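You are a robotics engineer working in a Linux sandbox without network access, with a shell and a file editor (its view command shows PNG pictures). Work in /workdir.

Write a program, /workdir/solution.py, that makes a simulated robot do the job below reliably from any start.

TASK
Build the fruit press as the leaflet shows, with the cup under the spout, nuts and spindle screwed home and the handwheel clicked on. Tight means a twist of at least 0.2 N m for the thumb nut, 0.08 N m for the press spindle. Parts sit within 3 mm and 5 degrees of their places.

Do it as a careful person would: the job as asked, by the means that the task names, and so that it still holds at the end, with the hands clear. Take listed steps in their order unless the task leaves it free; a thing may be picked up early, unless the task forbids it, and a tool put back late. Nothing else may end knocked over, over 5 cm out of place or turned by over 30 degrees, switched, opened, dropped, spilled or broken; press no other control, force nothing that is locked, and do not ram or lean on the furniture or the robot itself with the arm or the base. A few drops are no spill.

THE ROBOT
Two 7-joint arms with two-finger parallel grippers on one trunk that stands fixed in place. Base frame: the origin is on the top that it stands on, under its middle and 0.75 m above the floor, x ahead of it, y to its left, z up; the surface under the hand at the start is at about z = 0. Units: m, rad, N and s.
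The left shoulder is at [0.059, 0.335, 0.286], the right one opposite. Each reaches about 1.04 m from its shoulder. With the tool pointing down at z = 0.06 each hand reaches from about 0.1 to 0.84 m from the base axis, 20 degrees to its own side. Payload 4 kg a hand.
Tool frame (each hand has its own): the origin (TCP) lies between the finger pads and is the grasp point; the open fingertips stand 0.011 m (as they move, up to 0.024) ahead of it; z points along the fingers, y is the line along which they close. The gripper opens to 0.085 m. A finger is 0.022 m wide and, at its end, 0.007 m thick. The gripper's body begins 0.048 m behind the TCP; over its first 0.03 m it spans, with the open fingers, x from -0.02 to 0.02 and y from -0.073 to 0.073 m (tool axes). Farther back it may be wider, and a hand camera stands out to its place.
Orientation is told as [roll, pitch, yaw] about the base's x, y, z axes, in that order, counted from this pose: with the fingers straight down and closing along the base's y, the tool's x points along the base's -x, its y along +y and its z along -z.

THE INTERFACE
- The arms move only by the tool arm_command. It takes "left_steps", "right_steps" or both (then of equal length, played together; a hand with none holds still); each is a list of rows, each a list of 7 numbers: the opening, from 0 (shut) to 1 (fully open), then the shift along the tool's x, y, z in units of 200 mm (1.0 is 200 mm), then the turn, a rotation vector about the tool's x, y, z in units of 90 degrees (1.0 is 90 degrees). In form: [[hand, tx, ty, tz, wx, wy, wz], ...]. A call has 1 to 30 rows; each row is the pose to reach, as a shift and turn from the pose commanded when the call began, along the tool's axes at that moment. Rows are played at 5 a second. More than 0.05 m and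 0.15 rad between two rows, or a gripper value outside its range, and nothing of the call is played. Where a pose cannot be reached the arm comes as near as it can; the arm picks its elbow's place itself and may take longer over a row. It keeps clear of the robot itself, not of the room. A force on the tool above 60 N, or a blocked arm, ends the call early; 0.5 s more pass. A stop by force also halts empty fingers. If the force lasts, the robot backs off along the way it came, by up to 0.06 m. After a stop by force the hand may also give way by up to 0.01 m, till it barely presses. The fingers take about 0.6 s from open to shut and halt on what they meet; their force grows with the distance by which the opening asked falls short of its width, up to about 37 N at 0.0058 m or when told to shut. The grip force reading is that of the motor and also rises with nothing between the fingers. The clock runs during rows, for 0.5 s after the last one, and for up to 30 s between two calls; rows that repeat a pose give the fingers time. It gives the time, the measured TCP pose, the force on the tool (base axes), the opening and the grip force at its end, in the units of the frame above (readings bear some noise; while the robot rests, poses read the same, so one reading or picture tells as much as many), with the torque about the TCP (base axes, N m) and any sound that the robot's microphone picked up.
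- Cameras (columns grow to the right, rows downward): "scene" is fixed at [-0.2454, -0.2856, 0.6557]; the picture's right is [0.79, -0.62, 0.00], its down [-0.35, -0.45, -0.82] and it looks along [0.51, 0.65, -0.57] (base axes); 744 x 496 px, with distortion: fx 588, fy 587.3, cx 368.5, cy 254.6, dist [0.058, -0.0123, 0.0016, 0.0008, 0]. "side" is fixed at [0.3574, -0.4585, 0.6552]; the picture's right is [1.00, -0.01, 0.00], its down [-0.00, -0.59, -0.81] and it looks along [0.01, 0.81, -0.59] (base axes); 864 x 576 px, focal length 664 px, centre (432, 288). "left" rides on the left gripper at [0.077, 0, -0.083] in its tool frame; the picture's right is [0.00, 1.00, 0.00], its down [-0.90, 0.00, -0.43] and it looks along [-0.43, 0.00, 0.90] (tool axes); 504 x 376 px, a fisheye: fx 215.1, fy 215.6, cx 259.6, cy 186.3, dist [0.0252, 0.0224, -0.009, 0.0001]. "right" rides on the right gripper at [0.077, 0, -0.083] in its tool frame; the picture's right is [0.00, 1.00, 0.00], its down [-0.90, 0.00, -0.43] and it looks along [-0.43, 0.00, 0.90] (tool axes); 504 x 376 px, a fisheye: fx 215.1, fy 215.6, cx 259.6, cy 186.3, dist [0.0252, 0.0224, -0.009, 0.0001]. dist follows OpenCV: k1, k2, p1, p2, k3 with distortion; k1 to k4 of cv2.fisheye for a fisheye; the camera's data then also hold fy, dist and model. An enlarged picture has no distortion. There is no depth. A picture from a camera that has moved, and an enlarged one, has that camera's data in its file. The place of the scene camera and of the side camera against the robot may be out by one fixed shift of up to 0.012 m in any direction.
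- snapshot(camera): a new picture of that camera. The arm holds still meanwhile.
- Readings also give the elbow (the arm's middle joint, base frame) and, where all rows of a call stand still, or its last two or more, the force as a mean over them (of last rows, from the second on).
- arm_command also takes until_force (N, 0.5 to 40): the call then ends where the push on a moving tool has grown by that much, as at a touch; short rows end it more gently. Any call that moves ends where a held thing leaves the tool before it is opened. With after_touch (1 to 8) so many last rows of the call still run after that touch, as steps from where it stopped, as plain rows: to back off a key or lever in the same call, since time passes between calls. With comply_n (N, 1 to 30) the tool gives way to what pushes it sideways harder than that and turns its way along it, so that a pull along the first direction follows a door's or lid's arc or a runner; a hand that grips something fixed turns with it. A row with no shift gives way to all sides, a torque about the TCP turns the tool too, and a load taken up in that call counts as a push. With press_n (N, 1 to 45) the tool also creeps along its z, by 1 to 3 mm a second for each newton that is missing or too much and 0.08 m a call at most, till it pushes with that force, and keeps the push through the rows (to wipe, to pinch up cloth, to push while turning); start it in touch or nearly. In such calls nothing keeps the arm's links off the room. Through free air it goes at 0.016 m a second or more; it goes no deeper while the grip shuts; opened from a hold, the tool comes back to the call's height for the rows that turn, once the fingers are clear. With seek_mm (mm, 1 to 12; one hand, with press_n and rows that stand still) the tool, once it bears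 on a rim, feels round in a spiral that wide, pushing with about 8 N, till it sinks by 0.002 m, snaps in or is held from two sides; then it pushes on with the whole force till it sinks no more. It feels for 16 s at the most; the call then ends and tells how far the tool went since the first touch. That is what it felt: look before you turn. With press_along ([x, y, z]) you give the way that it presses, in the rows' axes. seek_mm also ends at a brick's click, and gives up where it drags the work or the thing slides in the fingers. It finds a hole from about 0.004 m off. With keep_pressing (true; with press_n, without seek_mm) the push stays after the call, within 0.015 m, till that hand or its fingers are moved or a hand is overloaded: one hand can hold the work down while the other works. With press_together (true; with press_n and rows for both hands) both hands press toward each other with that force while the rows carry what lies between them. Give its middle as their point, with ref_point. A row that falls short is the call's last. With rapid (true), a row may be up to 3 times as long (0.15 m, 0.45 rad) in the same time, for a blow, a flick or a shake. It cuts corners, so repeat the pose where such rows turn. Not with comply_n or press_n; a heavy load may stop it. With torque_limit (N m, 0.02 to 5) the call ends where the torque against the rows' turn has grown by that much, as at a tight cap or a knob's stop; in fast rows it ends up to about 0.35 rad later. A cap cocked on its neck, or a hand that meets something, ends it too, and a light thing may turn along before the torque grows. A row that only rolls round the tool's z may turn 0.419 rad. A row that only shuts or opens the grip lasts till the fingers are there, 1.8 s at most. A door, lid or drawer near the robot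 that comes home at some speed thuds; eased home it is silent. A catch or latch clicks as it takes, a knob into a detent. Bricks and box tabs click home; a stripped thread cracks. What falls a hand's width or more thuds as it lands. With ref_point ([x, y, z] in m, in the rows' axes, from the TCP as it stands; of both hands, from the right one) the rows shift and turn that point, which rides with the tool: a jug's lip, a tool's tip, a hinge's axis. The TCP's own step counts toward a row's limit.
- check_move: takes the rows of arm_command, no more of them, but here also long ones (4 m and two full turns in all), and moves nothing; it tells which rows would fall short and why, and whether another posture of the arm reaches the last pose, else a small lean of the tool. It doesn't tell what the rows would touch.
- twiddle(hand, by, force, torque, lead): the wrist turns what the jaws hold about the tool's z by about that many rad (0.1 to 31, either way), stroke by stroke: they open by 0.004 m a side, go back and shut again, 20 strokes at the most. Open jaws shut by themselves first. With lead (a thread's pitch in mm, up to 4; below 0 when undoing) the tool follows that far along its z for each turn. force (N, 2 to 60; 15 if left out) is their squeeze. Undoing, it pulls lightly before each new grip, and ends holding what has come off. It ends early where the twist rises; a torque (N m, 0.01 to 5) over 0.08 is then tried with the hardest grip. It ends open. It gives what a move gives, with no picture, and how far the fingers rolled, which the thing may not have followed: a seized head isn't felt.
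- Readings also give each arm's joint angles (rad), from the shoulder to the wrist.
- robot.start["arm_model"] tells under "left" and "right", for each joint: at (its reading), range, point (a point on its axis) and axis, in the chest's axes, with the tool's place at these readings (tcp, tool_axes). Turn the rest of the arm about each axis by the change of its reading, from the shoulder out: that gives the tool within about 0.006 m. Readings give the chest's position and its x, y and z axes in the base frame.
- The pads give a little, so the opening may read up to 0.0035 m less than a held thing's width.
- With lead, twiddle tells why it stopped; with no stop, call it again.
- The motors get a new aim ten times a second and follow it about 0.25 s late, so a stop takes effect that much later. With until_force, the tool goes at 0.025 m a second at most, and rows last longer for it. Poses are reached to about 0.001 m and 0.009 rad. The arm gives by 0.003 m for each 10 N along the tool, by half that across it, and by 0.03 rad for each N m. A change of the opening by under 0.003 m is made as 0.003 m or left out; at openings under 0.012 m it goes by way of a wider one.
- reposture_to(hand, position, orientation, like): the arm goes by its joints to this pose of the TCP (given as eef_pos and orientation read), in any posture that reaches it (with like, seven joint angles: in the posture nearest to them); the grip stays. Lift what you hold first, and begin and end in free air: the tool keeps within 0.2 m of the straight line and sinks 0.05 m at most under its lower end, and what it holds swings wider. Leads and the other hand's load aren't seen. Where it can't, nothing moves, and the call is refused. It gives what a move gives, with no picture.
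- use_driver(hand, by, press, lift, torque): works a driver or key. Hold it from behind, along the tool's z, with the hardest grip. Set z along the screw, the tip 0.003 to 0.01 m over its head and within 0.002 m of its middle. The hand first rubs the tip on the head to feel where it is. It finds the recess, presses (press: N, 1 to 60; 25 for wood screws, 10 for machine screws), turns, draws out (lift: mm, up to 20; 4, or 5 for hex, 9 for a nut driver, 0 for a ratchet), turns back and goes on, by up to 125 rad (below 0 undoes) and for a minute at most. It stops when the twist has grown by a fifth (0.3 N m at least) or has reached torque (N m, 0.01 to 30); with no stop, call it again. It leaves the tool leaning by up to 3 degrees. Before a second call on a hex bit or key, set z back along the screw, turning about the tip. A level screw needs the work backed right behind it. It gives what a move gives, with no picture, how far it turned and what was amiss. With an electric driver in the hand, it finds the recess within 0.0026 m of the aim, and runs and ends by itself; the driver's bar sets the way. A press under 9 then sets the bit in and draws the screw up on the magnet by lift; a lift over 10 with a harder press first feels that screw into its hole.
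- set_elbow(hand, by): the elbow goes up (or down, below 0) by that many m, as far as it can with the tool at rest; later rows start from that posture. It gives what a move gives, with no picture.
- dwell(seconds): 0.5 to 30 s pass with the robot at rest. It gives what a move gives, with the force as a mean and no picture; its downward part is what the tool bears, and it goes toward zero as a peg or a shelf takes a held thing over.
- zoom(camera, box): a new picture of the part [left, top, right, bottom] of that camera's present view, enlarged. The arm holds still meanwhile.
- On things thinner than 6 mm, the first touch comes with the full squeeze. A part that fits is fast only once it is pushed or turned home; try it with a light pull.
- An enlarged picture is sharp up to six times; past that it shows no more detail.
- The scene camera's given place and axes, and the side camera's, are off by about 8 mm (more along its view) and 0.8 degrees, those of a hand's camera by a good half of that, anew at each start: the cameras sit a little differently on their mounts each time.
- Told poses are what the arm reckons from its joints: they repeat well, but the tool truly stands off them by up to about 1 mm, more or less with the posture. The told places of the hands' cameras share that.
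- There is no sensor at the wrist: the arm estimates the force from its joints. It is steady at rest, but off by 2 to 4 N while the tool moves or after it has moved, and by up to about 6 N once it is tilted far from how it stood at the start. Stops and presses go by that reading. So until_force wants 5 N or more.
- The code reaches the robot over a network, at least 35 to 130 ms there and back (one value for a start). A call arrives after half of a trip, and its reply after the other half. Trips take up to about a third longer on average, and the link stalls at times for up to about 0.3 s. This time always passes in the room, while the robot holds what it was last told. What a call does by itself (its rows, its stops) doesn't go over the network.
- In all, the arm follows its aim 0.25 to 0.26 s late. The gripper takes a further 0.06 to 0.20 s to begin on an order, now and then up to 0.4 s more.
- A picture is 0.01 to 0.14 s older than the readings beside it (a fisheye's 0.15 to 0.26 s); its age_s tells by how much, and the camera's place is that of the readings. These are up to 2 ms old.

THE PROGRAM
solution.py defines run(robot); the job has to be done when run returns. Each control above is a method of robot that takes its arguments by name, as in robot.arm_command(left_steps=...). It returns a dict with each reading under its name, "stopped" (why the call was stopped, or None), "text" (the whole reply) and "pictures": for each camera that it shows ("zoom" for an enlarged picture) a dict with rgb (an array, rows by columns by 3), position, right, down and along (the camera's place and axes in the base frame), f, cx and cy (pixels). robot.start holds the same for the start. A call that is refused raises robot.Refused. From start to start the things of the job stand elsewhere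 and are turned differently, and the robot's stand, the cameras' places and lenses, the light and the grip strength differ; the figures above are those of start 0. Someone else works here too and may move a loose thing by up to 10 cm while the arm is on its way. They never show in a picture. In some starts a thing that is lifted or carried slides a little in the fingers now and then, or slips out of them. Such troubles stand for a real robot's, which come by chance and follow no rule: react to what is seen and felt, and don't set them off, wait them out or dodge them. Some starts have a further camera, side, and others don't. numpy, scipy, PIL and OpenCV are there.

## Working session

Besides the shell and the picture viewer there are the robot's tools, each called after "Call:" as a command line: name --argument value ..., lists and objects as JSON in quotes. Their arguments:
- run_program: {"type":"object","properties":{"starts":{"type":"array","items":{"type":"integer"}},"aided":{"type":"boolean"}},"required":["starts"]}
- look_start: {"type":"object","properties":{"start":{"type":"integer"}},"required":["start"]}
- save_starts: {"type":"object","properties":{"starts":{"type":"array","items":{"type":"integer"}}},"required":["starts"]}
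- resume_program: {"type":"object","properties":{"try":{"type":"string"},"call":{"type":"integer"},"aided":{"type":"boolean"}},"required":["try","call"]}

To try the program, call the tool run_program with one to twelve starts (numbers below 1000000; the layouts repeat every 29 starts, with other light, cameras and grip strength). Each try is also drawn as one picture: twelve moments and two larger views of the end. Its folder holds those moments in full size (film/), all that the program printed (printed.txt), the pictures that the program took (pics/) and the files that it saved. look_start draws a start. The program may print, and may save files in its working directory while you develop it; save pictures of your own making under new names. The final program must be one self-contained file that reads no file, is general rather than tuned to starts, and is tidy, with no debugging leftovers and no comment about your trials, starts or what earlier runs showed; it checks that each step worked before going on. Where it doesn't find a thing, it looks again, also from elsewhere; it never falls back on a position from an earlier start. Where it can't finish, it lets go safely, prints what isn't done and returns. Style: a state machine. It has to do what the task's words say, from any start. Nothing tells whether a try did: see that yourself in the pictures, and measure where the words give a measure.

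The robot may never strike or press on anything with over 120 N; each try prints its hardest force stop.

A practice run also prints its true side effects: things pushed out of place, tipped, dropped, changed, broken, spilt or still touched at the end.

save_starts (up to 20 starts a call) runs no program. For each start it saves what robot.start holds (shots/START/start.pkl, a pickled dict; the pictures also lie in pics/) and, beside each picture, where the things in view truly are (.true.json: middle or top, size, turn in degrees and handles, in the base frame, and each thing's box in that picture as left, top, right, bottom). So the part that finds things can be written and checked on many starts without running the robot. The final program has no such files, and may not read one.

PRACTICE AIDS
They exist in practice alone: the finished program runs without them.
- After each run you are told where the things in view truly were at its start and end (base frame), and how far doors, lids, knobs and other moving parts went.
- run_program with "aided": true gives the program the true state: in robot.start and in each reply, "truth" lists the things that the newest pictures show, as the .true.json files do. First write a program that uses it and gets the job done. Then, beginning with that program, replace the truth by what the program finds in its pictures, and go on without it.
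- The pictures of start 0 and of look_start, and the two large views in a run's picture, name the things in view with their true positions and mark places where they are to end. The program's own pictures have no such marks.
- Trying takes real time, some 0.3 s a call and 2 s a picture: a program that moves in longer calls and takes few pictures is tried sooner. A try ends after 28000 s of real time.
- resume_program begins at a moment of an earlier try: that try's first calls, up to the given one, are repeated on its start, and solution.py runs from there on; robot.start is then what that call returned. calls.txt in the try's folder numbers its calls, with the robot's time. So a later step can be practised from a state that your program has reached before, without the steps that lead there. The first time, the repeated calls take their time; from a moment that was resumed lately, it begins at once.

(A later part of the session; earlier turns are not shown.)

```bash
cd /workdir && ls && cat src/a_geometry.py src/b_shapes.py
```

```text
build.py
core.py
dev
dev0.py
dev1.py
ex1.py
ex2.py
ex3.py
ex4.py
ex5.py
mont.py
pics
runs
shots
solution.py
src
start0
tmp
x0.py
x1.py
"""Builds the fruit press.

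The hand cameras survey the table and find every part by its edges. A state machine then takes the
parts in the leaflet's order: look, grip, carry, fit, check. Lengths are in mm and poses are 4 x 4
matrices in the base frame; angles are in degrees, except for joints and rotation vectors (rad).
"""
import functools
import itertools
from dataclasses import dataclass, field

import cv2
import numpy as np
from scipy import ndimage
from scipy.spatial.transform import Rotation

# ------------------------------------------------------------------------------------- geometry

inv = np.linalg.inv
norm = np.linalg.norm


def frame(position=(0, 0, 0), axes=np.eye(3)):
    pose = np.eye(4)
    pose[:3, :3], pose[:3, 3] = axes, position
    return pose


def shift(x=0.0, y=0.0, z=0.0):
    return frame((x, y, z))


def turn(axis, degrees):
    c, s = np.cos(np.radians(degrees)), np.sin(np.radians(degrees))
    i, j = {"x": (1, 2), "y": (2, 0), "z": (0, 1)}[axis]
    pose = np.eye(4)
    pose[i, i], pose[i, j], pose[j, i], pose[j, j] = c, -s, s, c
    return pose


def flat(x, y, yaw, z=0.0):
    return shift(x, y, z) @ turn("z", yaw)


def twist(vector):
    """The pose for a shift and a rotation vector."""
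    return frame(vector[:3], Rotation.from_rotvec(vector[3:]).as_matrix())


def untwist(pose):
    return np.r_[pose[:3, 3], Rotation.from_matrix(pose[:3, :3]).as_rotvec()]


def apply(pose, points):
    return np.asarray(points) @ pose[:3, :3].T + pose[:3, 3]


def raised(pose, height):
    return shift(z=height) @ pose


def yaw_of(pose):
    return np.degrees(np.arctan2(pose[1, 0], pose[0, 0]))


def angle_between(a, b):
    return np.degrees(np.arctan2(norm(np.cross(a, b)), np.dot(a, b)))


def wrap(angle, period=360.0):
    return (angle + period / 2) % period - period / 2


def polygon(sides, radius, start=0.0):
    angles = np.radians(start) + 2 * np.pi * np.arange(sides) / sides
    return radius * np.c_[np.cos(angles), np.sin(angles)]


def hexagon(apothem):
    return polygon(6, apothem / np.cos(np.pi / 6))


def rectangle(x0, x1, y0, y1):
    return np.array([[x0, y0], [x1, y0], [x1, y1], [x0, y1]], float)


def spun(corners, degrees):
    return np.asarray(corners) @ turn("z", degrees)[:2, :2].T


def distance_to_segment(points, a, b):
    share = np.clip((points - a) @ (b - a) / ((b - a) @ (b - a)), 0, 1)
    return norm(points - a - share[..., None] * (b - a), axis=-1)


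# --------------------------------------------------------------------------------------- shapes


class Shape:
    """A thing's sharp edges, round sides and convex solids, in its own frame."""

    SPACING = 3.0

    def __init__(self):
        self.edges = np.empty((0, 6))
        self.rounds = []
        self.solids = []

    def line(self, a, b):
        a, b = np.array(a, float), np.array(b, float)
        count = int(np.clip(norm(b - a) / self.SPACING, 2, 30))
        share = np.arange(1, count + 1)[:, None] / (count + 1)
        along = np.tile((b - a) / norm(b - a), (count, 1))
        self.edges = np.r_[self.edges, np.c_[a + share * (b - a), along]]
        return self

    def path(self, corners, z):
        for a, b in zip(corners, corners[1:]):
            self.line((*a, z), (*b, z))
        return self

    def outline(self, corners, z):
        return self.path([*corners, corners[0]], z)

    def ring(self, radius, z, at=(0, 0), span=(0, 360)):
        count = int(np.clip(np.radians(span[1] - span[0]) * radius / self.SPACING, 24, 90))
        angles = np.radians(np.interp(np.arange(count) + 0.5, (0, count), span))
        c, s = np.cos(angles), np.sin(angles)
        self.edges = np.r_[self.edges, np.c_[at[0] + radius * c, at[1] + radius * s, z + 0 * c, -s, c, 0 * c]]
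        return self

    def prism(self, corners, z0, z1):
        corners = np.array(corners, float)
        normals = (np.roll(corners, -1, 0) - corners)[:, ::-1] * (1, -1)
        normals /= norm(normals, axis=1)[:, None] * np.sign((normals * (corners - corners.mean(0))).sum())
        planes = np.r_[np.c_[normals, 0 * normals[:, 0], (normals * corners).sum(1)], [[0, 0, 1, z1], [0, 0, -1, -z0]]]
        vertices = np.array([(*corner, z) for z in (z0, z1) for corner in corners])
        self.solids.append((vertices, planes))
        return self

    def block(self, corners, z0, z1):
        """A prism with the edges of both its faces."""
        return self.prism(corners, z0, z1).outline(corners, z0).outline(corners, z1)

    def sides(self, radius, z0, z1, at=(0, 0)):
        self.rounds.append((radius, z0, z1, np.array(at, float)))
        return self

    def rod(self, radius, z0, z1, at=(0, 0)):
        return self.sides(radius, z0, z1, at).prism(polygon(24, radius) + at, z0, z1)

    def wall(self, inner, outer, z0, z1):
        """The solid between two outlines with equally many corners."""
        for k in range(len(inner)):
            self.prism([inner[k - 1], outer[k - 1], outer[k], inner[k]], z0, z1)
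        return self

    def points(self, eye):
        """Edge points with their directions, the outlines of round sides as seen from the eye included."""
        found = [self.edges]
        for radius, z0, z1, at in self.rounds:
            count = int(np.clip((z1 - z0) / 2, 4, 14))
            towards = eye[:2] - at
            spread = np.arccos(min(radius / (norm(towards) + 1e-6), 1))
            for angle in np.arctan2(towards[1], towards[0]) + np.array([-spread, spread]):
                rows = np.tile([*(at + radius * np.array([np.cos(angle), np.sin(angle)])), 0, 0, 0, 1.0], (count, 1))
                rows[:, 2] = np.linspace(z0, z1, count + 2)[1:-1]
                found.append(rows)
        found = np.concatenate(found)
        return found[:, :3], found[:, 3:]

    def hides(self, points, eye, margin):
        """Which points a solid, grown by the margin, hides from the eye."""
        hidden = np.zeros(len(points), bool)
        for _, planes in self.solids:
            outside = points @ planes[:, :3].T - planes[:, 3] - margin
            rate = (eye - points) @ planes[:, :3].T
            crossing = -outside / np.where(abs(rate) < 1e-9, 1e-9, rate)
            hidden |= np.where(rate < 0, crossing, 0).max(1).clip(0) < np.where(rate >= 0, crossing, 1).min(1)
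        return hidden

    def vertices(self):
        return np.concatenate([vertices for vertices, _ in self.solids])

    def skin(self):
        """Points all over the solids' surfaces."""
        found = [self.vertices]
        for vertices, planes in self.solids:
            ticks = [np.linspace(low, high, int((high - low) / 7) + 2) for low, high in zip(vertices.min(0), vertices.max(0))]
            grid = np.stack(np.meshgrid(*ticks), -1).reshape(-1, 3)
            depth = (planes[:, 3] - grid @ planes[:, :3].T).min(1)
            found.append(grid[(depth > -0.01) & (depth < 3)])
        return np.concatenate(found)

    def centre(self):
        return (self.vertices.min(0) + self.vertices.max(0)) / 2

    def radius(self):
        return norm(self.vertices - self.centre, axis=1).max()


POST_Y, POST_TOP, STUD_TOP, PLATFORM, SEAT_X = 83.0, 167.0, 201.0, 60.0, 96.0
STAVE_RADIUS, STAVE_LENGTH = 39.5, 70.0
RACK_SLOTS = [shift(x, y, 12) for x in (-36, 36) for y in (-40, 0, 40)]


def stand_shape():
    """x points from the platform's middle to the cup's seat."""
    shape = Shape().prism(rectangle(-69, 69, -99, 99), 0, 11).prism(rectangle(0, 129, -32, 32), 0, 11)
    for z in (2, 10):
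        shape.path([(-70, -88), (-70, 88)], z).path([(130, -21), (130, 21)], z)
        for side in (1, -1):
            for a, b in (((-58, 100), (58, 100)), ((70, 88), (70, 36)), ((73, 33), (118, 33))):
                shape.path(np.array([a, b]) * (1, side), z)
    for at in ((0, POST_Y), (0, -POST_Y)):
        shape.rod(7, 30, POST_TOP, at).ring(7, POST_TOP, at).rod(4, POST_TOP, STUD_TOP - 1, at).ring(3.1, STUD_TOP, at)
    shape.ring(69.5, PLATFORM - 2).prism(polygon(36, 69.5), 50, PLATFORM - 2)
    return shape.ring(25, 15, (SEAT_X, 0)).ring(22.4, 15, (SEAT_X, 0))


def cup_shape():
    shape = Shape().ring(21, 38.6).ring(18.7, 38.6).ring(21, 0).sides(21, 0, 38.6)
    return shape.prism(polygon(24, 21), 0, 38.6)


def pan_shape():
    """x points along the spout."""
    shape = Shape().ring(62, 23, span=(14, 346)).ring(58.5, 23, span=(14, 346)).ring(62, 0, span=(20, 340))
    shape.outline(hexagon(33.6), 16).prism(hexagon(33.6), 0, 16).prism(polygon(24, 62), 0, 4)
    for k in range(6):
        shape.path(spun([(48.2, -12), (48.2, 12)], 30 + 60 * k), 18)
        shape.outline(spun([(39, 0), (48.6, -6), (48.6, 6)], 60 * k), 16)
    for k in range(1, 24):
        shape.prism(spun(rectangle(58.5, 61.4, -8.2, 8.2), 15 * k), 0, 23)
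    for side in (1, -1):
        shape.path([(64, 11.8 * side), (86, 11.8 * side), (86, 9 * side), (64, 9 * side)], 13.7)
    return shape.prism(rectangle(58, 86, -11.8, 11.8), 0, 13.7)


def stave_shape():
    corners = rectangle(-18, 18, -4, 4)
    shape = Shape().block(corners, 0, STAVE_LENGTH)
    for corner in corners:
        shape.line((*corner, 0), (*corner, STAVE_LENGTH))
    return shape


def hoop_shape():
    """x points to a corner."""
    shape = Shape().outline(hexagon(48.5), 16).outline(hexagon(36.5), 16).outline(hexagon(48.5), 0)
    return shape.wall(hexagon(36.5), hexagon(48.5), 0, 16)


def plunger_shape():
    return Shape().ring(34, 12).ring(34, 2).rod(34, 0, 12).rod(9, 14, 77).ring(7.8, 78)


def yoke_shape():
    shape = Shape().block(rectangle(-99, 99, -15, 15), 0, 16).ring(13, 20).ring(6.75, 20).rod(13, 16, 20)
    return shape.ring(4.7, 16, (POST_Y, 0)).ring(4.7, 16, (-POST_Y, 0))


def collar_shape(outer, inner, height):
    return Shape().ring(outer, height).ring(inner, height).ring(outer, 0).rod(outer, 0, height)


def spindle_shape():
    """From the tip up: thread, head and the handwheel's pin."""
    shape = Shape().rod(5.3, 1.5, 26).rod(14, 26, 41).rod(5, 41, 53)
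    return shape.ring(3.8, 0).ring(14, 26).ring(14, 41).ring(3.7, 54)


def wheel_shape():
    return Shape().ring(27.3, 14).ring(27.3, 0).ring(12, 16).prism(polygon(24, 27.3), 0, 14).prism(polygon(12, 11), 14, 18)


def rack_shape():
    return Shape().block(rectangle(-66, 66, -56, 56), 0, 12)


def leaflet_shape():
    """A leaning sheet; x points from the middle of its lower edge to its back."""
    shape, rise = Shape(), np.array([0.5, 0, 0.866])
    corners = [np.array([0, y, 2.0]) + length * rise for y, length in ((-210, 0), (210, 0), (210, 300), (-210, 300))]
    for a, b in zip(corners, np.roll(corners, 1, 0)):
        shape.line(a, b)
    for length in range(0, 300, 15):
        shape.prism(rectangle((length + 1) * rise[0], 165, -210, 210), length * rise[2], (length + 15) * rise[2])
    return shape


def fingertip(gap):
    """How far the fingertips stand ahead of the TCP."""
    return np.sqrt(58.0**2 - (gap / 2 - 6) ** 2) - 34


@functools.lru_cache(maxsize=None)
def gripper_shape(gap):
    """The hand in the tool frame; its edges are those of the light strip on each finger pad."""
    shape, tip, half = Shape(), fingertip(gap), gap / 2
    for side in (1, -1):
        for start, end, width, outer in ((0, 6, 11, 8), (6, 28, 11, 13), (28, 38, 11, 20), (38, 44, 13, 26), (44, 52, 18, 34), (52, 66, 20, 48)):
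            shape.prism(rectangle(-width, width, half, min(half + outer, 75)) * (1, side), tip - end, tip - start)
        for y in (half + 1.6, half + 6.65):
            shape.line((11, side * y, tip - 36.6), (11, side * y, tip - 2.6))
        for z in (tip - 36.6, tip - 2.6):
            shape.line((11, side * (half + 1.6), z), (11, side * (half + 6.65), z))
    knuckles = min(half + 64, 75)
    shape.prism(rectangle(-20, 20, -knuckles, knuckles), -93, -48).prism(polygon(12, 44), -170, -80)
    shape.prism(rectangle(-56, -30, -18, 18), -118, -80).prism(rectangle(30, 80, -46, 46), -170, -135)
    return shape


CAMERA_BODY = Shape().prism(rectangle(66, 102, -16, 16), -114, -79).prism(rectangle(38, 70, -16, 16), -130, -100)
```

```bash
cd /workdir && cat src/c_vision.py src/d_arms.py
```

```text
# --------------------------------------------------------------------------------------- vision

CAMERA_MOUNT = frame((76.8, 0, -82.5), [[0, -0.90268, -0.43031], [1, 0, 0], [0, -0.43031, 0.90268]])


@dataclass
class Lens:
    """A hand camera: its fisheye's data and how far it sits off its told mount."""

    data: dict
    error: np.ndarray = field(default_factory=lambda: np.zeros(6))

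    @property
    def mount(self):
        return CAMERA_MOUNT @ twist(self.error)

    def box_around(self, ray, half_angle):
        """The square of the fisheye picture that spans an angle (rad) to each side of a ray."""
        data = self.data
        off_axis = np.arctan2(norm(ray[:2]), ray[2])
        bent = off_axis * (1 + np.dot(data["dist"][:4], off_axis ** np.array([2, 4, 6, 8])))
        middle = np.array([data["cx"], data["cy"]]) + data["f"] * bent * ray[:2] / (norm(ray[:2]) + 1e-9)
        size = np.array(data["rgb"].shape[1::-1])
        half = np.clip(data["f"] * half_angle, size[0] / 12, size[1] / 2)
        middle = np.clip(middle, half, size - half)
        return [int(round(value)) for value in (*(middle - half), *(middle + half))]


class View:
    """An enlarged picture of a hand camera, with the pose and opening that the hand had."""

    def __init__(self, picture, lens, tcp, gap):
        left, _, right = np.linalg.svd(np.array([picture["right"], picture["down"], picture["along"]]).T)
        self.tool = frame(tcp, left @ right @ CAMERA_MOUNT[:3, :3].T)
        self.lens, self.gap = lens, gap
        self.rgb = np.asarray(picture["rgb"], np.uint8)
        self.focal, self.middle = picture["f"], np.array([picture["cx"], picture["cy"]])

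    @property
    def camera(self):
        return self.tool @ self.lens.mount

    @property
    def gripper(self):
        return gripper_shape(round(self.gap, 1)), self.tool

    def pixels(self, seen):
        """Pixels of points given in the camera's frame."""
        return self.middle + self.focal * seen[..., :2] / np.maximum(seen[..., 2:], 1e-3)

    def project(self, points):
        return self.pixels(apply(inv(self.camera), points))

    def inside(self, pixels, border=4):
        return ((pixels >= border) & (pixels < np.array(self.rgb.shape[1::-1]) - 1 - border)).all(-1)

    def blurred(self, sigma):
        """The picture on a root scale, where dark edges count as much as bright ones."""
        return cv2.GaussianBlur(16 * np.sqrt(self.rgb.astype(np.float32) + 8), (0, 0), sigma)

    def nearest_edges(self, pixels, normals, reach):
        """Offset (px) and contrast of the best edge within reach along each normal."""
        step = max(0.5, reach / 12)
        image = self.blurred(max(0.8, step))
        offsets = step * np.arange(-np.ceil(reach / step) - 2, np.ceil(reach / step) + 2.5)
        profile = 0
        for aside in (-3 * step, 0, 3 * step):
            starts = pixels + aside * normals[:, ::-1] * (1, -1)
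            grid = (starts[:, None] + offsets[:, None] * normals[:, None]).astype(np.float32)
            profile = profile + cv2.remap(image, grid, None, cv2.INTER_CUBIC, borderMode=cv2.BORDER_REPLICATE) / 3
        slope = norm(profile[:, 2:] - profile[:, :-2], axis=2)
        before, here, after, offsets = slope[:, :-2], slope[:, 1:-1], slope[:, 2:], offsets[2:-2]
        merit = np.where((here > before) & (here >= after), np.sqrt(here) * np.exp(-((offsets / reach) ** 2)), 0)
        best = np.arange(len(pixels)), merit.argmax(1)
        a, b, c = before[best], here[best], after[best]
        return offsets[best[1]] + step * 0.5 * (a - c) / np.minimum(a - 2 * b + c, -1e-6), np.where(merit[best] > 0, b, 0)


class Matches:
    """The edge points of a shape that one view shows, each paired with an edge of the picture."""

    FAINTEST = 2.5

    def __init__(self, view, shape, pose, reach, others=()):
        self.view, camera = view, view.camera
        eye = apply(inv(pose), camera[:3, 3])
        points, along = shape.points(eye)
        to_camera = inv(camera) @ pose
        seen = apply(to_camera, points)
        shown = (seen[:, 2] > 10) & view.inside(view.pixels(seen))
        shown[shown] = ~shape.hides(points[shown], eye, -0.5)
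        for other, place in others:
            if shown.any():
                local = apply(inv(place) @ pose, points[shown])
                shown[shown] = ~other.hides(local, apply(inv(place), camera[:3, 3]), 0.5)
        self.points, pixels = points[shown], view.pixels(seen[shown])
        tangents = view.pixels(apply(to_camera, self.points + 0.1 * along[shown])) - pixels
        self.normals = tangents[:, ::-1] * (1, -1) / (norm(tangents, axis=1)[:, None] + 1e-12)
        self.scale = view.focal / np.median(seen[shown, 2]) if shown.any() else 1.0
        self.reach = max(reach * self.scale, 1.5)
        offsets, contrast = view.nearest_edges(pixels, self.normals, self.reach) if shown.any() else np.zeros((2, 0))
        self.targets = pixels + offsets[:, None] * self.normals
        self.weights = np.where(contrast > self.FAINTEST, np.minimum(contrast / 12, 1), 0)

    def linearise(self, pose):
        """Misses (mm), their weights, and their slopes by a twist of the thing and of the camera."""
        to_camera = inv(self.view.camera) @ pose
        seen = apply(to_camera, self.points)
        misses = ((self.view.pixels(seen) - self.targets) * self.normals).sum(1)
        weights = self.weights / (1 + (misses / max(self.reach / 4, 0.5)) ** 2)
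        slope = np.c_[self.normals, -(self.normals * seen[:, :2]).sum(1) / seen[:, 2]] * self.view.focal / seen[:, 2:] / self.scale
        local = slope @ to_camera[:3, :3]
        return misses / self.scale, weights, np.c_[local, np.cross(self.points, local)], -np.c_[slope, np.cross(seen, slope)]

    def agreeing(self, pose):
        """For each point, whether the picture has an edge right on it."""
        return (self.weights > 0) & (abs(self.linearise(pose)[0]) < max(0.4, 0.9 / self.scale))


def fit(shape, pose, views, doubt, reaches, others=(), axes=np.eye(4)):
    """Moves a shape onto the edges of the views; returns its pose and the share of its edges that are there.

    doubt is how far the pose may be off (3 in mm, 3 in degrees), along the axes given in the thing's frame.
    """
    stiffness = 1 / np.r_[doubt[:3], np.radians(doubt[3:])] ** 2
    turned, lever = axes[:3, :3], np.cross(np.eye(3), axes[:3, 3])
    to_own = np.block([[turned, lever @ turned], [np.zeros((3, 3)), turned]])
    first, moved, matches = pose, np.zeros(6), []
    for reach in reaches:
        matches = [Matches(view, shape, pose, reach, [*others, view.gripper]) for view in views]
        for _ in range(4):
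            system, pull = np.diag(stiffness), stiffness * moved
            for match in matches:
                misses, weights, slopes, _ = match.linearise(pose)
                slopes = slopes @ to_own
                system = system + slopes.T @ (slopes * weights[:, None])
                pull = pull + slopes.T @ (weights * misses)
            moved = moved - np.linalg.solve(system, pull)
            pose = first @ axes @ twist(moved) @ inv(axes)
    agreeing = np.concatenate([match.agreeing(pose) for match in matches])
    return pose, agreeing.sum() / max(len(agreeing), 15)


def calibrate(lens, finger_views, shape, pose, views, reaches):
    """Finds how the camera sits on its mount, from the hand's own fingers and a thing seen from several sides."""
    stiffness = 1 / np.array([5, 5, 8, 0.015, 0.015, 0.015, 50, 50, 1.0, 0.002, 0.002, 0.5]) ** 2
    first, moved = pose, np.r_[lens.error, np.zeros(6)]
    for reach in reaches:
        fingers = [Matches(view, *view.gripper, min(reach, 2.0)) for view in finger_views]
        matches = [Matches(view, shape, pose, reach, [view.gripper]) for view in views]
        for _ in range(4):
            system, pull = np.diag(stiffness), stiffness * moved
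            for match in fingers + matches:
                on_hand = match in fingers
                misses, weights, by_thing, by_camera = match.linearise(match.view.tool if on_hand else pose)
                slopes = np.c_[by_camera, by_thing * (not on_hand)]
                weights = weights * (4 if on_hand else 0.3)
                system = system + slopes.T @ (slopes * weights[:, None])
                pull = pull + slopes.T @ (weights * misses)
            moved = moved - np.linalg.solve(system, pull)
            lens.error, pose = moved[:6], first @ twist(moved[6:])
    return pose


# ----------------------------------------------------------------------------------------- arms

SHOULDERS = {"left": np.array([60, 330, 285.8]), "right": np.array([60, -330, 285.8])}
JOINT_SIGNS = {"left": np.array([-1, 1, 1, 1, 1, 1, 1]), "right": np.array([1, 1, -1, 1, -1, 1, -1])}
JOINT_LIMITS = np.array([3.054, 2.199, 3.054, 2.531, 3.054, 2.042, 3.054])
UPPER_ARM, FOREARM, WRIST = 420.8, 314.4, 309.5
PARKED = np.array([0, -0.15, 0, 0.7, 0, 1.3, 0])
DOWN = np.diag([-1.0, 1.0, -1.0, 1.0])
FULL_OPENING = 85.0


def pointing(yaw, pitch=0.0):
    """Fingers down, camera opposite the yaw's direction; a positive pitch raises the camera."""
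    return turn("z", yaw) @ turn("y", pitch) @ DOWN


def ball_joint(angles):
    return turn("z", angles[0]) @ turn("y", angles[1]) @ turn("z", angles[2])


def ball_angles(axes):
    return np.array([np.arctan2(axes[1, 2], axes[0, 2]), np.arccos(np.clip(axes[2, 2], -1, 1)), np.arctan2(axes[2, 1], -axes[2, 0])])


def forward(side, joints):
    """The elbow's and the wrist's place and the tool's pose."""
    angles = np.degrees(joints * JOINT_SIGNS[side])
    elbow = frame(SHOULDERS[side]) @ ball_joint(angles[:3]) @ shift(z=UPPER_ARM)
    wrist = elbow @ turn("y", angles[3]) @ shift(z=FOREARM)
    return elbow[:3, 3], wrist[:3, 3], wrist @ ball_joint(angles[4:] + (0, 0, 180)) @ shift(z=WRIST)


def posture(side, tool, swivel=0.0):
    """Joints for a tool pose, with the elbow swivelled (degrees) from straight up; None if out of range."""
    wrist = tool[:3, 3] - WRIST * tool[:3, 2] - SHOULDERS[side]
    length = norm(wrist)
    cosine = (length**2 - UPPER_ARM**2 - FOREARM**2) / (2 * UPPER_ARM * FOREARM)
    if abs(cosine) > 0.97:
        return None
    bend = np.arccos(cosine)
    lean = np.arccos(wrist[2] / length) - np.arctan2(FOREARM * np.sin(bend), UPPER_ARM + FOREARM * cosine)
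    bearing = np.arctan2(wrist[1], wrist[0])
    shoulder = np.array([bearing, lean, 0.0])
    upper = ball_joint(np.degrees(shoulder))
    if swivel:
        upper = twist(np.r_[0, 0, 0, np.radians(swivel) * wrist / length]) @ upper
        shoulder = ball_angles(upper)
        if abs(shoulder[2]) > np.pi / 2:
            shoulder = wrap(shoulder * (1, -1, 1) + (np.pi, 0, np.pi), 2 * np.pi)
    hand = ball_angles((upper @ turn("y", np.degrees(bend))).T @ tool @ turn("z", 180))
    joints = np.r_[shoulder, bend, hand] * JOINT_SIGNS[side]
    return joints if (abs(joints) < JOINT_LIMITS - 0.03).all() else None


def swivel_of(side, joints):
    elbow, wrist, _ = forward(side, joints)
    line, upper = wrist - SHOULDERS[side], elbow - SHOULDERS[side]
    aside = np.cross(line, (0, 0, 1))
    return np.degrees(np.arctan2(upper @ aside, upper @ np.cross(aside, line) / norm(line)))


class Hand:
    """One arm with its gripper and camera."""

    def __init__(self, robot, side):
        self.robot, self.side = robot, side
        self.lens = Lens(robot.start["pictures"][side])
        self.read(robot.start)
        self.aim, self.opening = self.tool, min(self.gap, FULL_OPENING)

    def read(self, reply):
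        def reading(name):
            return np.array(reply[f"{self.side}_{name}"], float)

        axes = Rotation.from_euler("xyz", reading("orientation")).as_matrix()
        self.tool = frame(1000 * reading("eef_pos"), axes) @ DOWN
        self.joints, self.force = reading("joint angles"), reading("force")
        self.gap = 1000 * float(reading("finger_gap"))
        self.reply = reply

    def call(self, control, **arguments):
        """Works a control; afterwards the aim is where the tool is. Returns why it stopped early, if it did."""
        self.read(getattr(self.robot, control)(**arguments))
        self.aim = self.tool
        return self.reply["stopped"]

    def play(self, poses, **options):
        """Plays one row for each pose."""
        steps = [untwist(inv(self.aim) @ pose) / np.repeat([200, np.pi / 2], 3) for pose in poses]
        rows = [[self.opening / FULL_OPENING, *map(float, step)] for step in steps]
        stopped = self.call("arm_command", **{f"{self.side}_steps": rows}, **options)
        if not stopped and "press_n" not in options and "comply_n" not in options:
            self.aim = poses[-1]
        return stopped

    def move(self, goal, pace=30.0, settle=2, **options):
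        """Goes straight to a pose, by about pace mm a row."""
        start, way = self.aim, untwist(inv(self.aim) @ goal)
        count = int(max(norm(way[:3]) / pace, norm(way[3:]) / 0.13)) + 1
        poses = [start @ twist(way * k / count) for k in range(1, count + 1)] + [goal] * settle
        for first in range(0, len(poses), 30):
            stopped = self.play(poses[first:first + 30], **options)
            if stopped:
                return stopped
        return None

    def home_in(self, goal, within=0.35):
        """Moves, and takes up what the joints' friction leaves over."""
        for _ in range(5):
            miss = untwist(inv(self.tool) @ goal)
            if norm(miss[:3]) < within and norm(miss[3:]) < 0.005:
                break
            if self.move(self.aim @ twist(miss)):
                break

    def set_opening(self, opening, rows=3):
        self.opening = float(np.clip(opening, 0, FULL_OPENING))
        return self.play([self.aim] * rows)

    def swing(self, joints):
        """Goes by the joints to a posture."""
        tool = forward(self.side, joints)[2]
        angles = Rotation.from_matrix((tool @ DOWN)[:3, :3]).as_euler("xyz")
        stopped = self.call("reposture_to", hand=self.side, position=(tool[:3, 3] / 1000).tolist(), orientation=angles.tolist(), like=joints.tolist())
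        if not stopped:
            self.aim = tool
        return stopped

    def look(self, point, radius):
        """An enlarged picture of the ball around a point."""
        ray = apply(inv(self.tool @ self.lens.mount), point)
        box = self.lens.box_around(ray, np.arctan2(radius, norm(ray)))
        return View(self.robot.zoom(camera=self.side, box=box)["pictures"]["zoom"], self.lens, self.tool[:3, 3], self.gap)
```

```bash
cd /workdir && cat src/e_space.py src/f_parts.py build.py
```

```text
# ----------------------------------------------------------------------------------- free space

MAP_ORIGIN, MAP_CELL, MAP_SIZE = np.array([-160.0, -900.0]), 2.5, (400, 780)
MAST = np.array([0, 0, 90.0]), np.array([-330, 0, 900.0])


def cells_of(points):
    """Row and column of the map's cell under each point."""
    cells = np.rint((points[..., :2] - MAP_ORIGIN) / MAP_CELL).astype(int)
    return cells[..., 0].clip(0, MAP_SIZE[0] - 1), cells[..., 1].clip(0, MAP_SIZE[1] - 1)


def height_map(things):
    """The height of the highest solid over each cell."""
    heights = np.zeros(MAP_SIZE, np.float32)
    solids = [apply(pose, vertices) for shape, pose in things for vertices, _ in shape.solids]
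    for vertices in sorted(solids, key=lambda solid: solid[:, 2].max()):
        hull = cv2.convexHull(np.column_stack(cells_of(vertices)[::-1]).astype(np.int32))
        cv2.fillConvexPoly(heights, hull, float(vertices[:, 2].max()))
    return heights


def hand_skin(gap):
    return np.r_[gripper_shape(float(round(gap))).skin, CAMERA_BODY.skin]


def links(side, joints):
    """The arm's column, upper arm, forearm and wrist, each as two ends and a radius."""
    elbow, wrist, tool = forward(side, joints)
    shoulder = SHOULDERS[side]
    return [(shoulder * (1, 1, 0), shoulder, 52), (shoulder, elbow, 60), (elbow, wrist, 56), (wrist, apply(tool, (0, 0, -150)), 48)]


class Space:
    """The room that one arm has: among the things on the table, the walls, the mast and the other arm."""

    LAYER, CEILING, AMPLE = 4.0, 360.0, 60.0

    def __init__(self, heights, walls, postures):
        self.walls, self.postures = walls, postures
        layers, taken, beside = [], None, None
        for z in np.arange(0, self.CEILING, self.LAYER):
            if taken is None or (taken != (heights > z + 1)).any():
                taken = heights > z + 1
                beside = cv2.distanceTransform(np.uint8(~taken), cv2.DIST_L2, 5)
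                beside = np.uint8(np.clip(beside - 0.5, 0, self.AMPLE / MAP_CELL) * MAP_CELL)
            layers.append(np.minimum(beside, layers[-1] + np.uint8(self.LAYER)) if layers else beside)
        self.field = np.array(layers)

    def distances(self, points):
        """From each point to the nearest thing or wall."""
        layer = (points[..., 2] / self.LAYER).astype(int).clip(0, len(self.field) - 1)
        found = self.field[(layer, *cells_of(points))].astype(float)
        return np.minimum(found, (self.walls[:, 2] - points[..., :2] @ self.walls[:, :2].T).min(-1))

    def around(self, points):
        """The room around a body; below zero by how much of it is inside something."""
        distances = self.distances(points)
        return distances.min() - 0.2 * (distances <= 0).sum()

    def for_posture(self, side, joints, skin):
        """The room around an arm whose hand has this skin."""
        own, other = links(side, joints), [link for name in SHOULDERS if name != side for link in links(name, self.postures[name])]
        points = apply(forward(side, joints)[2], skin)
        rooms = [self.around(points), 3 * points[:, 2].min() + 12]
        spine = np.concatenate([np.linspace(a, b, 7) for a, b, _ in own[1:]])
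        radii = np.repeat([radius for _, _, radius in own[1:]], 7)
        rooms.append((self.walls[:, 2] - spine[1:, :2] @ self.walls[:, :2].T - radii[1:, None]).min())
        rooms.append((self.distances(spine[7:]) - radii[7:]).min() + 25)
        for a, b, radius in [*other, (*MAST, 25)]:
            rooms.append((distance_to_segment(spine, a, b) - radii).min() - radius)
        for a, b, radius in [*other, (*MAST, 25), *own[:2]]:
            rooms.append(distance_to_segment(points[::9], a, b).min() - radius)
        return min(rooms)

    def reach(self, side, tool, skin):
        """The posture with most room and ease for a tool pose, and that room; None if there is none."""
        options = []
        for swivel in (0, 20, -20, 40, -40):
            joints = posture(side, tool, swivel)
            if joints is not None:
                options.append((joints, self.for_posture(side, joints, skin)))
                if not swivel and options[0][1] > 8 and strain(joints) < 1:
                    break
        return max(options, key=lambda option: min(option[1], 15) - strain(option[0]), default=None)

    def passable(self, side, start, end, skin, margin):
        """Whether the way between two postures has the margin, or near its ends at least the room that they have."""
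        count = int(norm((end - start) * (700, 600, 400, 500, 300, 330, 130)) / 14) + 2
        ends = [self.for_posture(side, joints, skin) - 1 for joints in (start, end)]
        for k in np.random.default_rng(0).permutation(count - 1) + 1:
            needed = min(margin, ends[0] + 1.5 * (k - 1), ends[1] + 1.5 * (count - k - 1))
            if self.for_posture(side, start + (end - start) * k / count, skin) < needed:
                return False
        return True

    def routes(self, side, start, end, skin):
        """Ways from one posture to another, short and roomy ones first: a straight rise, then postures to swing through.

        The last posture may lie straight above the end.
        """
        def stations(joints):
            tool, swivel = forward(side, joints)[2], swivel_of(side, joints)
            found = [(0, [joints])]
            for height in (50, 100, 160, 230):
                lifted = posture(side, raised(tool, height), swivel)
                if lifted is None or abs(lifted - found[-1][1][0]).max() > 0.7:
                    break
                found.append((height, [lifted]))
            drawn_up = [np.r_[joints[0], lean, 0, bend, 0, wrist, joints[6]] for lean, bend, wrist in ((0.15, 1.25, 1.74), (0.3, 0.7, 1.6))]
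            return found + [(height, [*path, high]) for height, path in found[::2] for high in drawn_up]

        @functools.lru_cache(maxsize=None)
        def clear(a, b, margin):
            return self.passable(side, np.array(a), np.array(b), skin, margin)

        found = [(rise, [*up, *down[::-1]], (rise + drop) / 400) for rise, up in stations(start) for drop, down in stations(end)]
        found.sort(key=lambda way: way[2] + abs(np.diff(way[1], axis=0)).max(1).sum() + 0.4 * len(way[1]))
        for margin in (28, 12, 3):
            for rise, path, _ in found:
                if all(clear(tuple(a), tuple(b), margin) for a, b in zip(path, path[1:])):
                    yield rise, path[1:]


def strain(joints):
    """A cost for joints near their limits and for an elbow that is swung out."""
    slack = np.array([0.45, 0.2, 0.3, 0.2, 0.3, 0.2, 0.6])
    return 6 * (np.clip(1 - (JOINT_LIMITS - abs(joints)) / slack, 0, None) ** 2).sum() + 3 * abs(joints[2]) + 4 * max(0.5 - joints[3], 0) + 6 * max(0.35 - abs(joints[5]), 0)


# ---------------------------------------------------------------------------------------- parts


@dataclass(eq=False)
class Grip:
    """A way to hold a part: the tool's pose in the part's frame and the openings shut and apart."""

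    tool: np.ndarray
    width: float
    opening: float
    pitch: float
    cost: float


def grips_at(point, yaw, lowest, width, play, pitches=(0, 12, -12, 24, -24, 36, 48), cost=0.0):
    """Grips with the pads on a point and the fingers reaching down to the lowest height, with and without a lean."""
    found = []
    for pitch in pitches:
        sine, cosine = abs(np.sin(np.radians(pitch))), np.cos(np.radians(pitch))
        inset = (point[2] - lowest - 10 * sine) / cosine
        tool = shift(*point) @ pointing(yaw, pitch) @ shift(z=inset - fingertip(width))
        found.append(Grip(tool, width, min(width + 2 * play, FULL_OPENING), pitch, cost + abs(pitch) / 6))
    return found


def pan_grips():
    return [grip for azimuth in (180, 120, -120, 60, -60) for yaw in (90, -90)
            for grip in grips_at((*spun((60.6, 0), azimuth), 18), azimuth + yaw, 11.5, 3.5, 2, (0, 15, -15, 30))]


def hoop_grips():
    return [grip for yaw in (120, -60) for grip in grips_at((*spun((42.5, 0), 30), 13), yaw, 6, 12, 5)]


def stave_grips():
    by_faces = grips_at((0, 0, 62), 0, 52, 8, 7, (0, 12, -12, 24, -24, 36))
    return by_faces + grips_at((0, 0, 62), 90, 52, 36, 6, (0, 12, -12, 24, -24, 36), cost=3)


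def spindle_grips():
    """Along the axis for screwing, and aslant for taking it from where it lies."""
    found = grips_at((0, 0, 35), 0, 28, 28, 8, (0,))
    for pitch in (30, -30, 40, -40, 50, -50, 60, -60):
        found.append(Grip(shift(z=33.5) @ pointing(0, pitch) @ shift(z=5 - fingertip(28)), 28, 44, pitch, 2))
    return found


@dataclass(eq=False)
class Kind:
    """A sort of thing: its shape, how often it repeats itself round its z axis, and its grips."""

    name: str
    shape: Shape
    symmetry: int
    grips: list = field(default_factory=list)

    @property
    def turns(self):
        return [turn("z", 360 * k / self.symmetry) for k in range(self.symmetry)]


ROUND = 24
STAND = Kind("stand", stand_shape(), 1)
LEAFLET = Kind("leaflet", leaflet_shape(), 1)
RACK = Kind("rack", rack_shape(), 2)
HOLDER = Kind("holder", collar_shape(26, 7.4, 30), ROUND)
CUP = Kind("cup", cup_shape(), ROUND, grips_at((0, 0, 27), 0, 14, 42, 9))
PAN = Kind("pan", pan_shape(), 1, pan_grips())
STAVE = Kind("stave", stave_shape(), 2, stave_grips())
HOOP = Kind("hoop", hoop_shape(), 6, hoop_grips())
PLUNGER = Kind("plunger", plunger_shape(), ROUND, grips_at((0, 0, 70), 0, 61, 18, 8))
YOKE = Kind("yoke", yoke_shape(), 2, grips_at((0, 0, 10), 0, 3, 30, 8))
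NUT = Kind("nut", collar_shape(13.8, 4.2, 16), ROUND, grips_at((0, 0, 10), 0, 3, 27.6, 8))
SPINDLE = Kind("spindle", spindle_shape(), ROUND, spindle_grips())
WHEEL = Kind("handwheel", wheel_shape(), ROUND, grips_at((0, 0, 9), 0, 3, 54, 9))


@dataclass(eq=False)
class Thing:
    kind: Kind
    pose: np.ndarray

    @property
    def body(self):
        return self.kind.shape, self.pose

    @property
    def middle(self):
        return apply(self.pose, self.kind.shape.centre)


import glob,sys
src=''.join(open(f).read() for f in sorted(glob.glob('/workdir/src/*.py')))
open('/workdir/core.py','w').write(src)
extra=''.join('\n'+open(f).read() for f in sys.argv[1:])
open('/workdir/solution.py','w').write(src.rstrip('\n')+'\n'+extra)
print(len(src.splitlines()),'lines')
```

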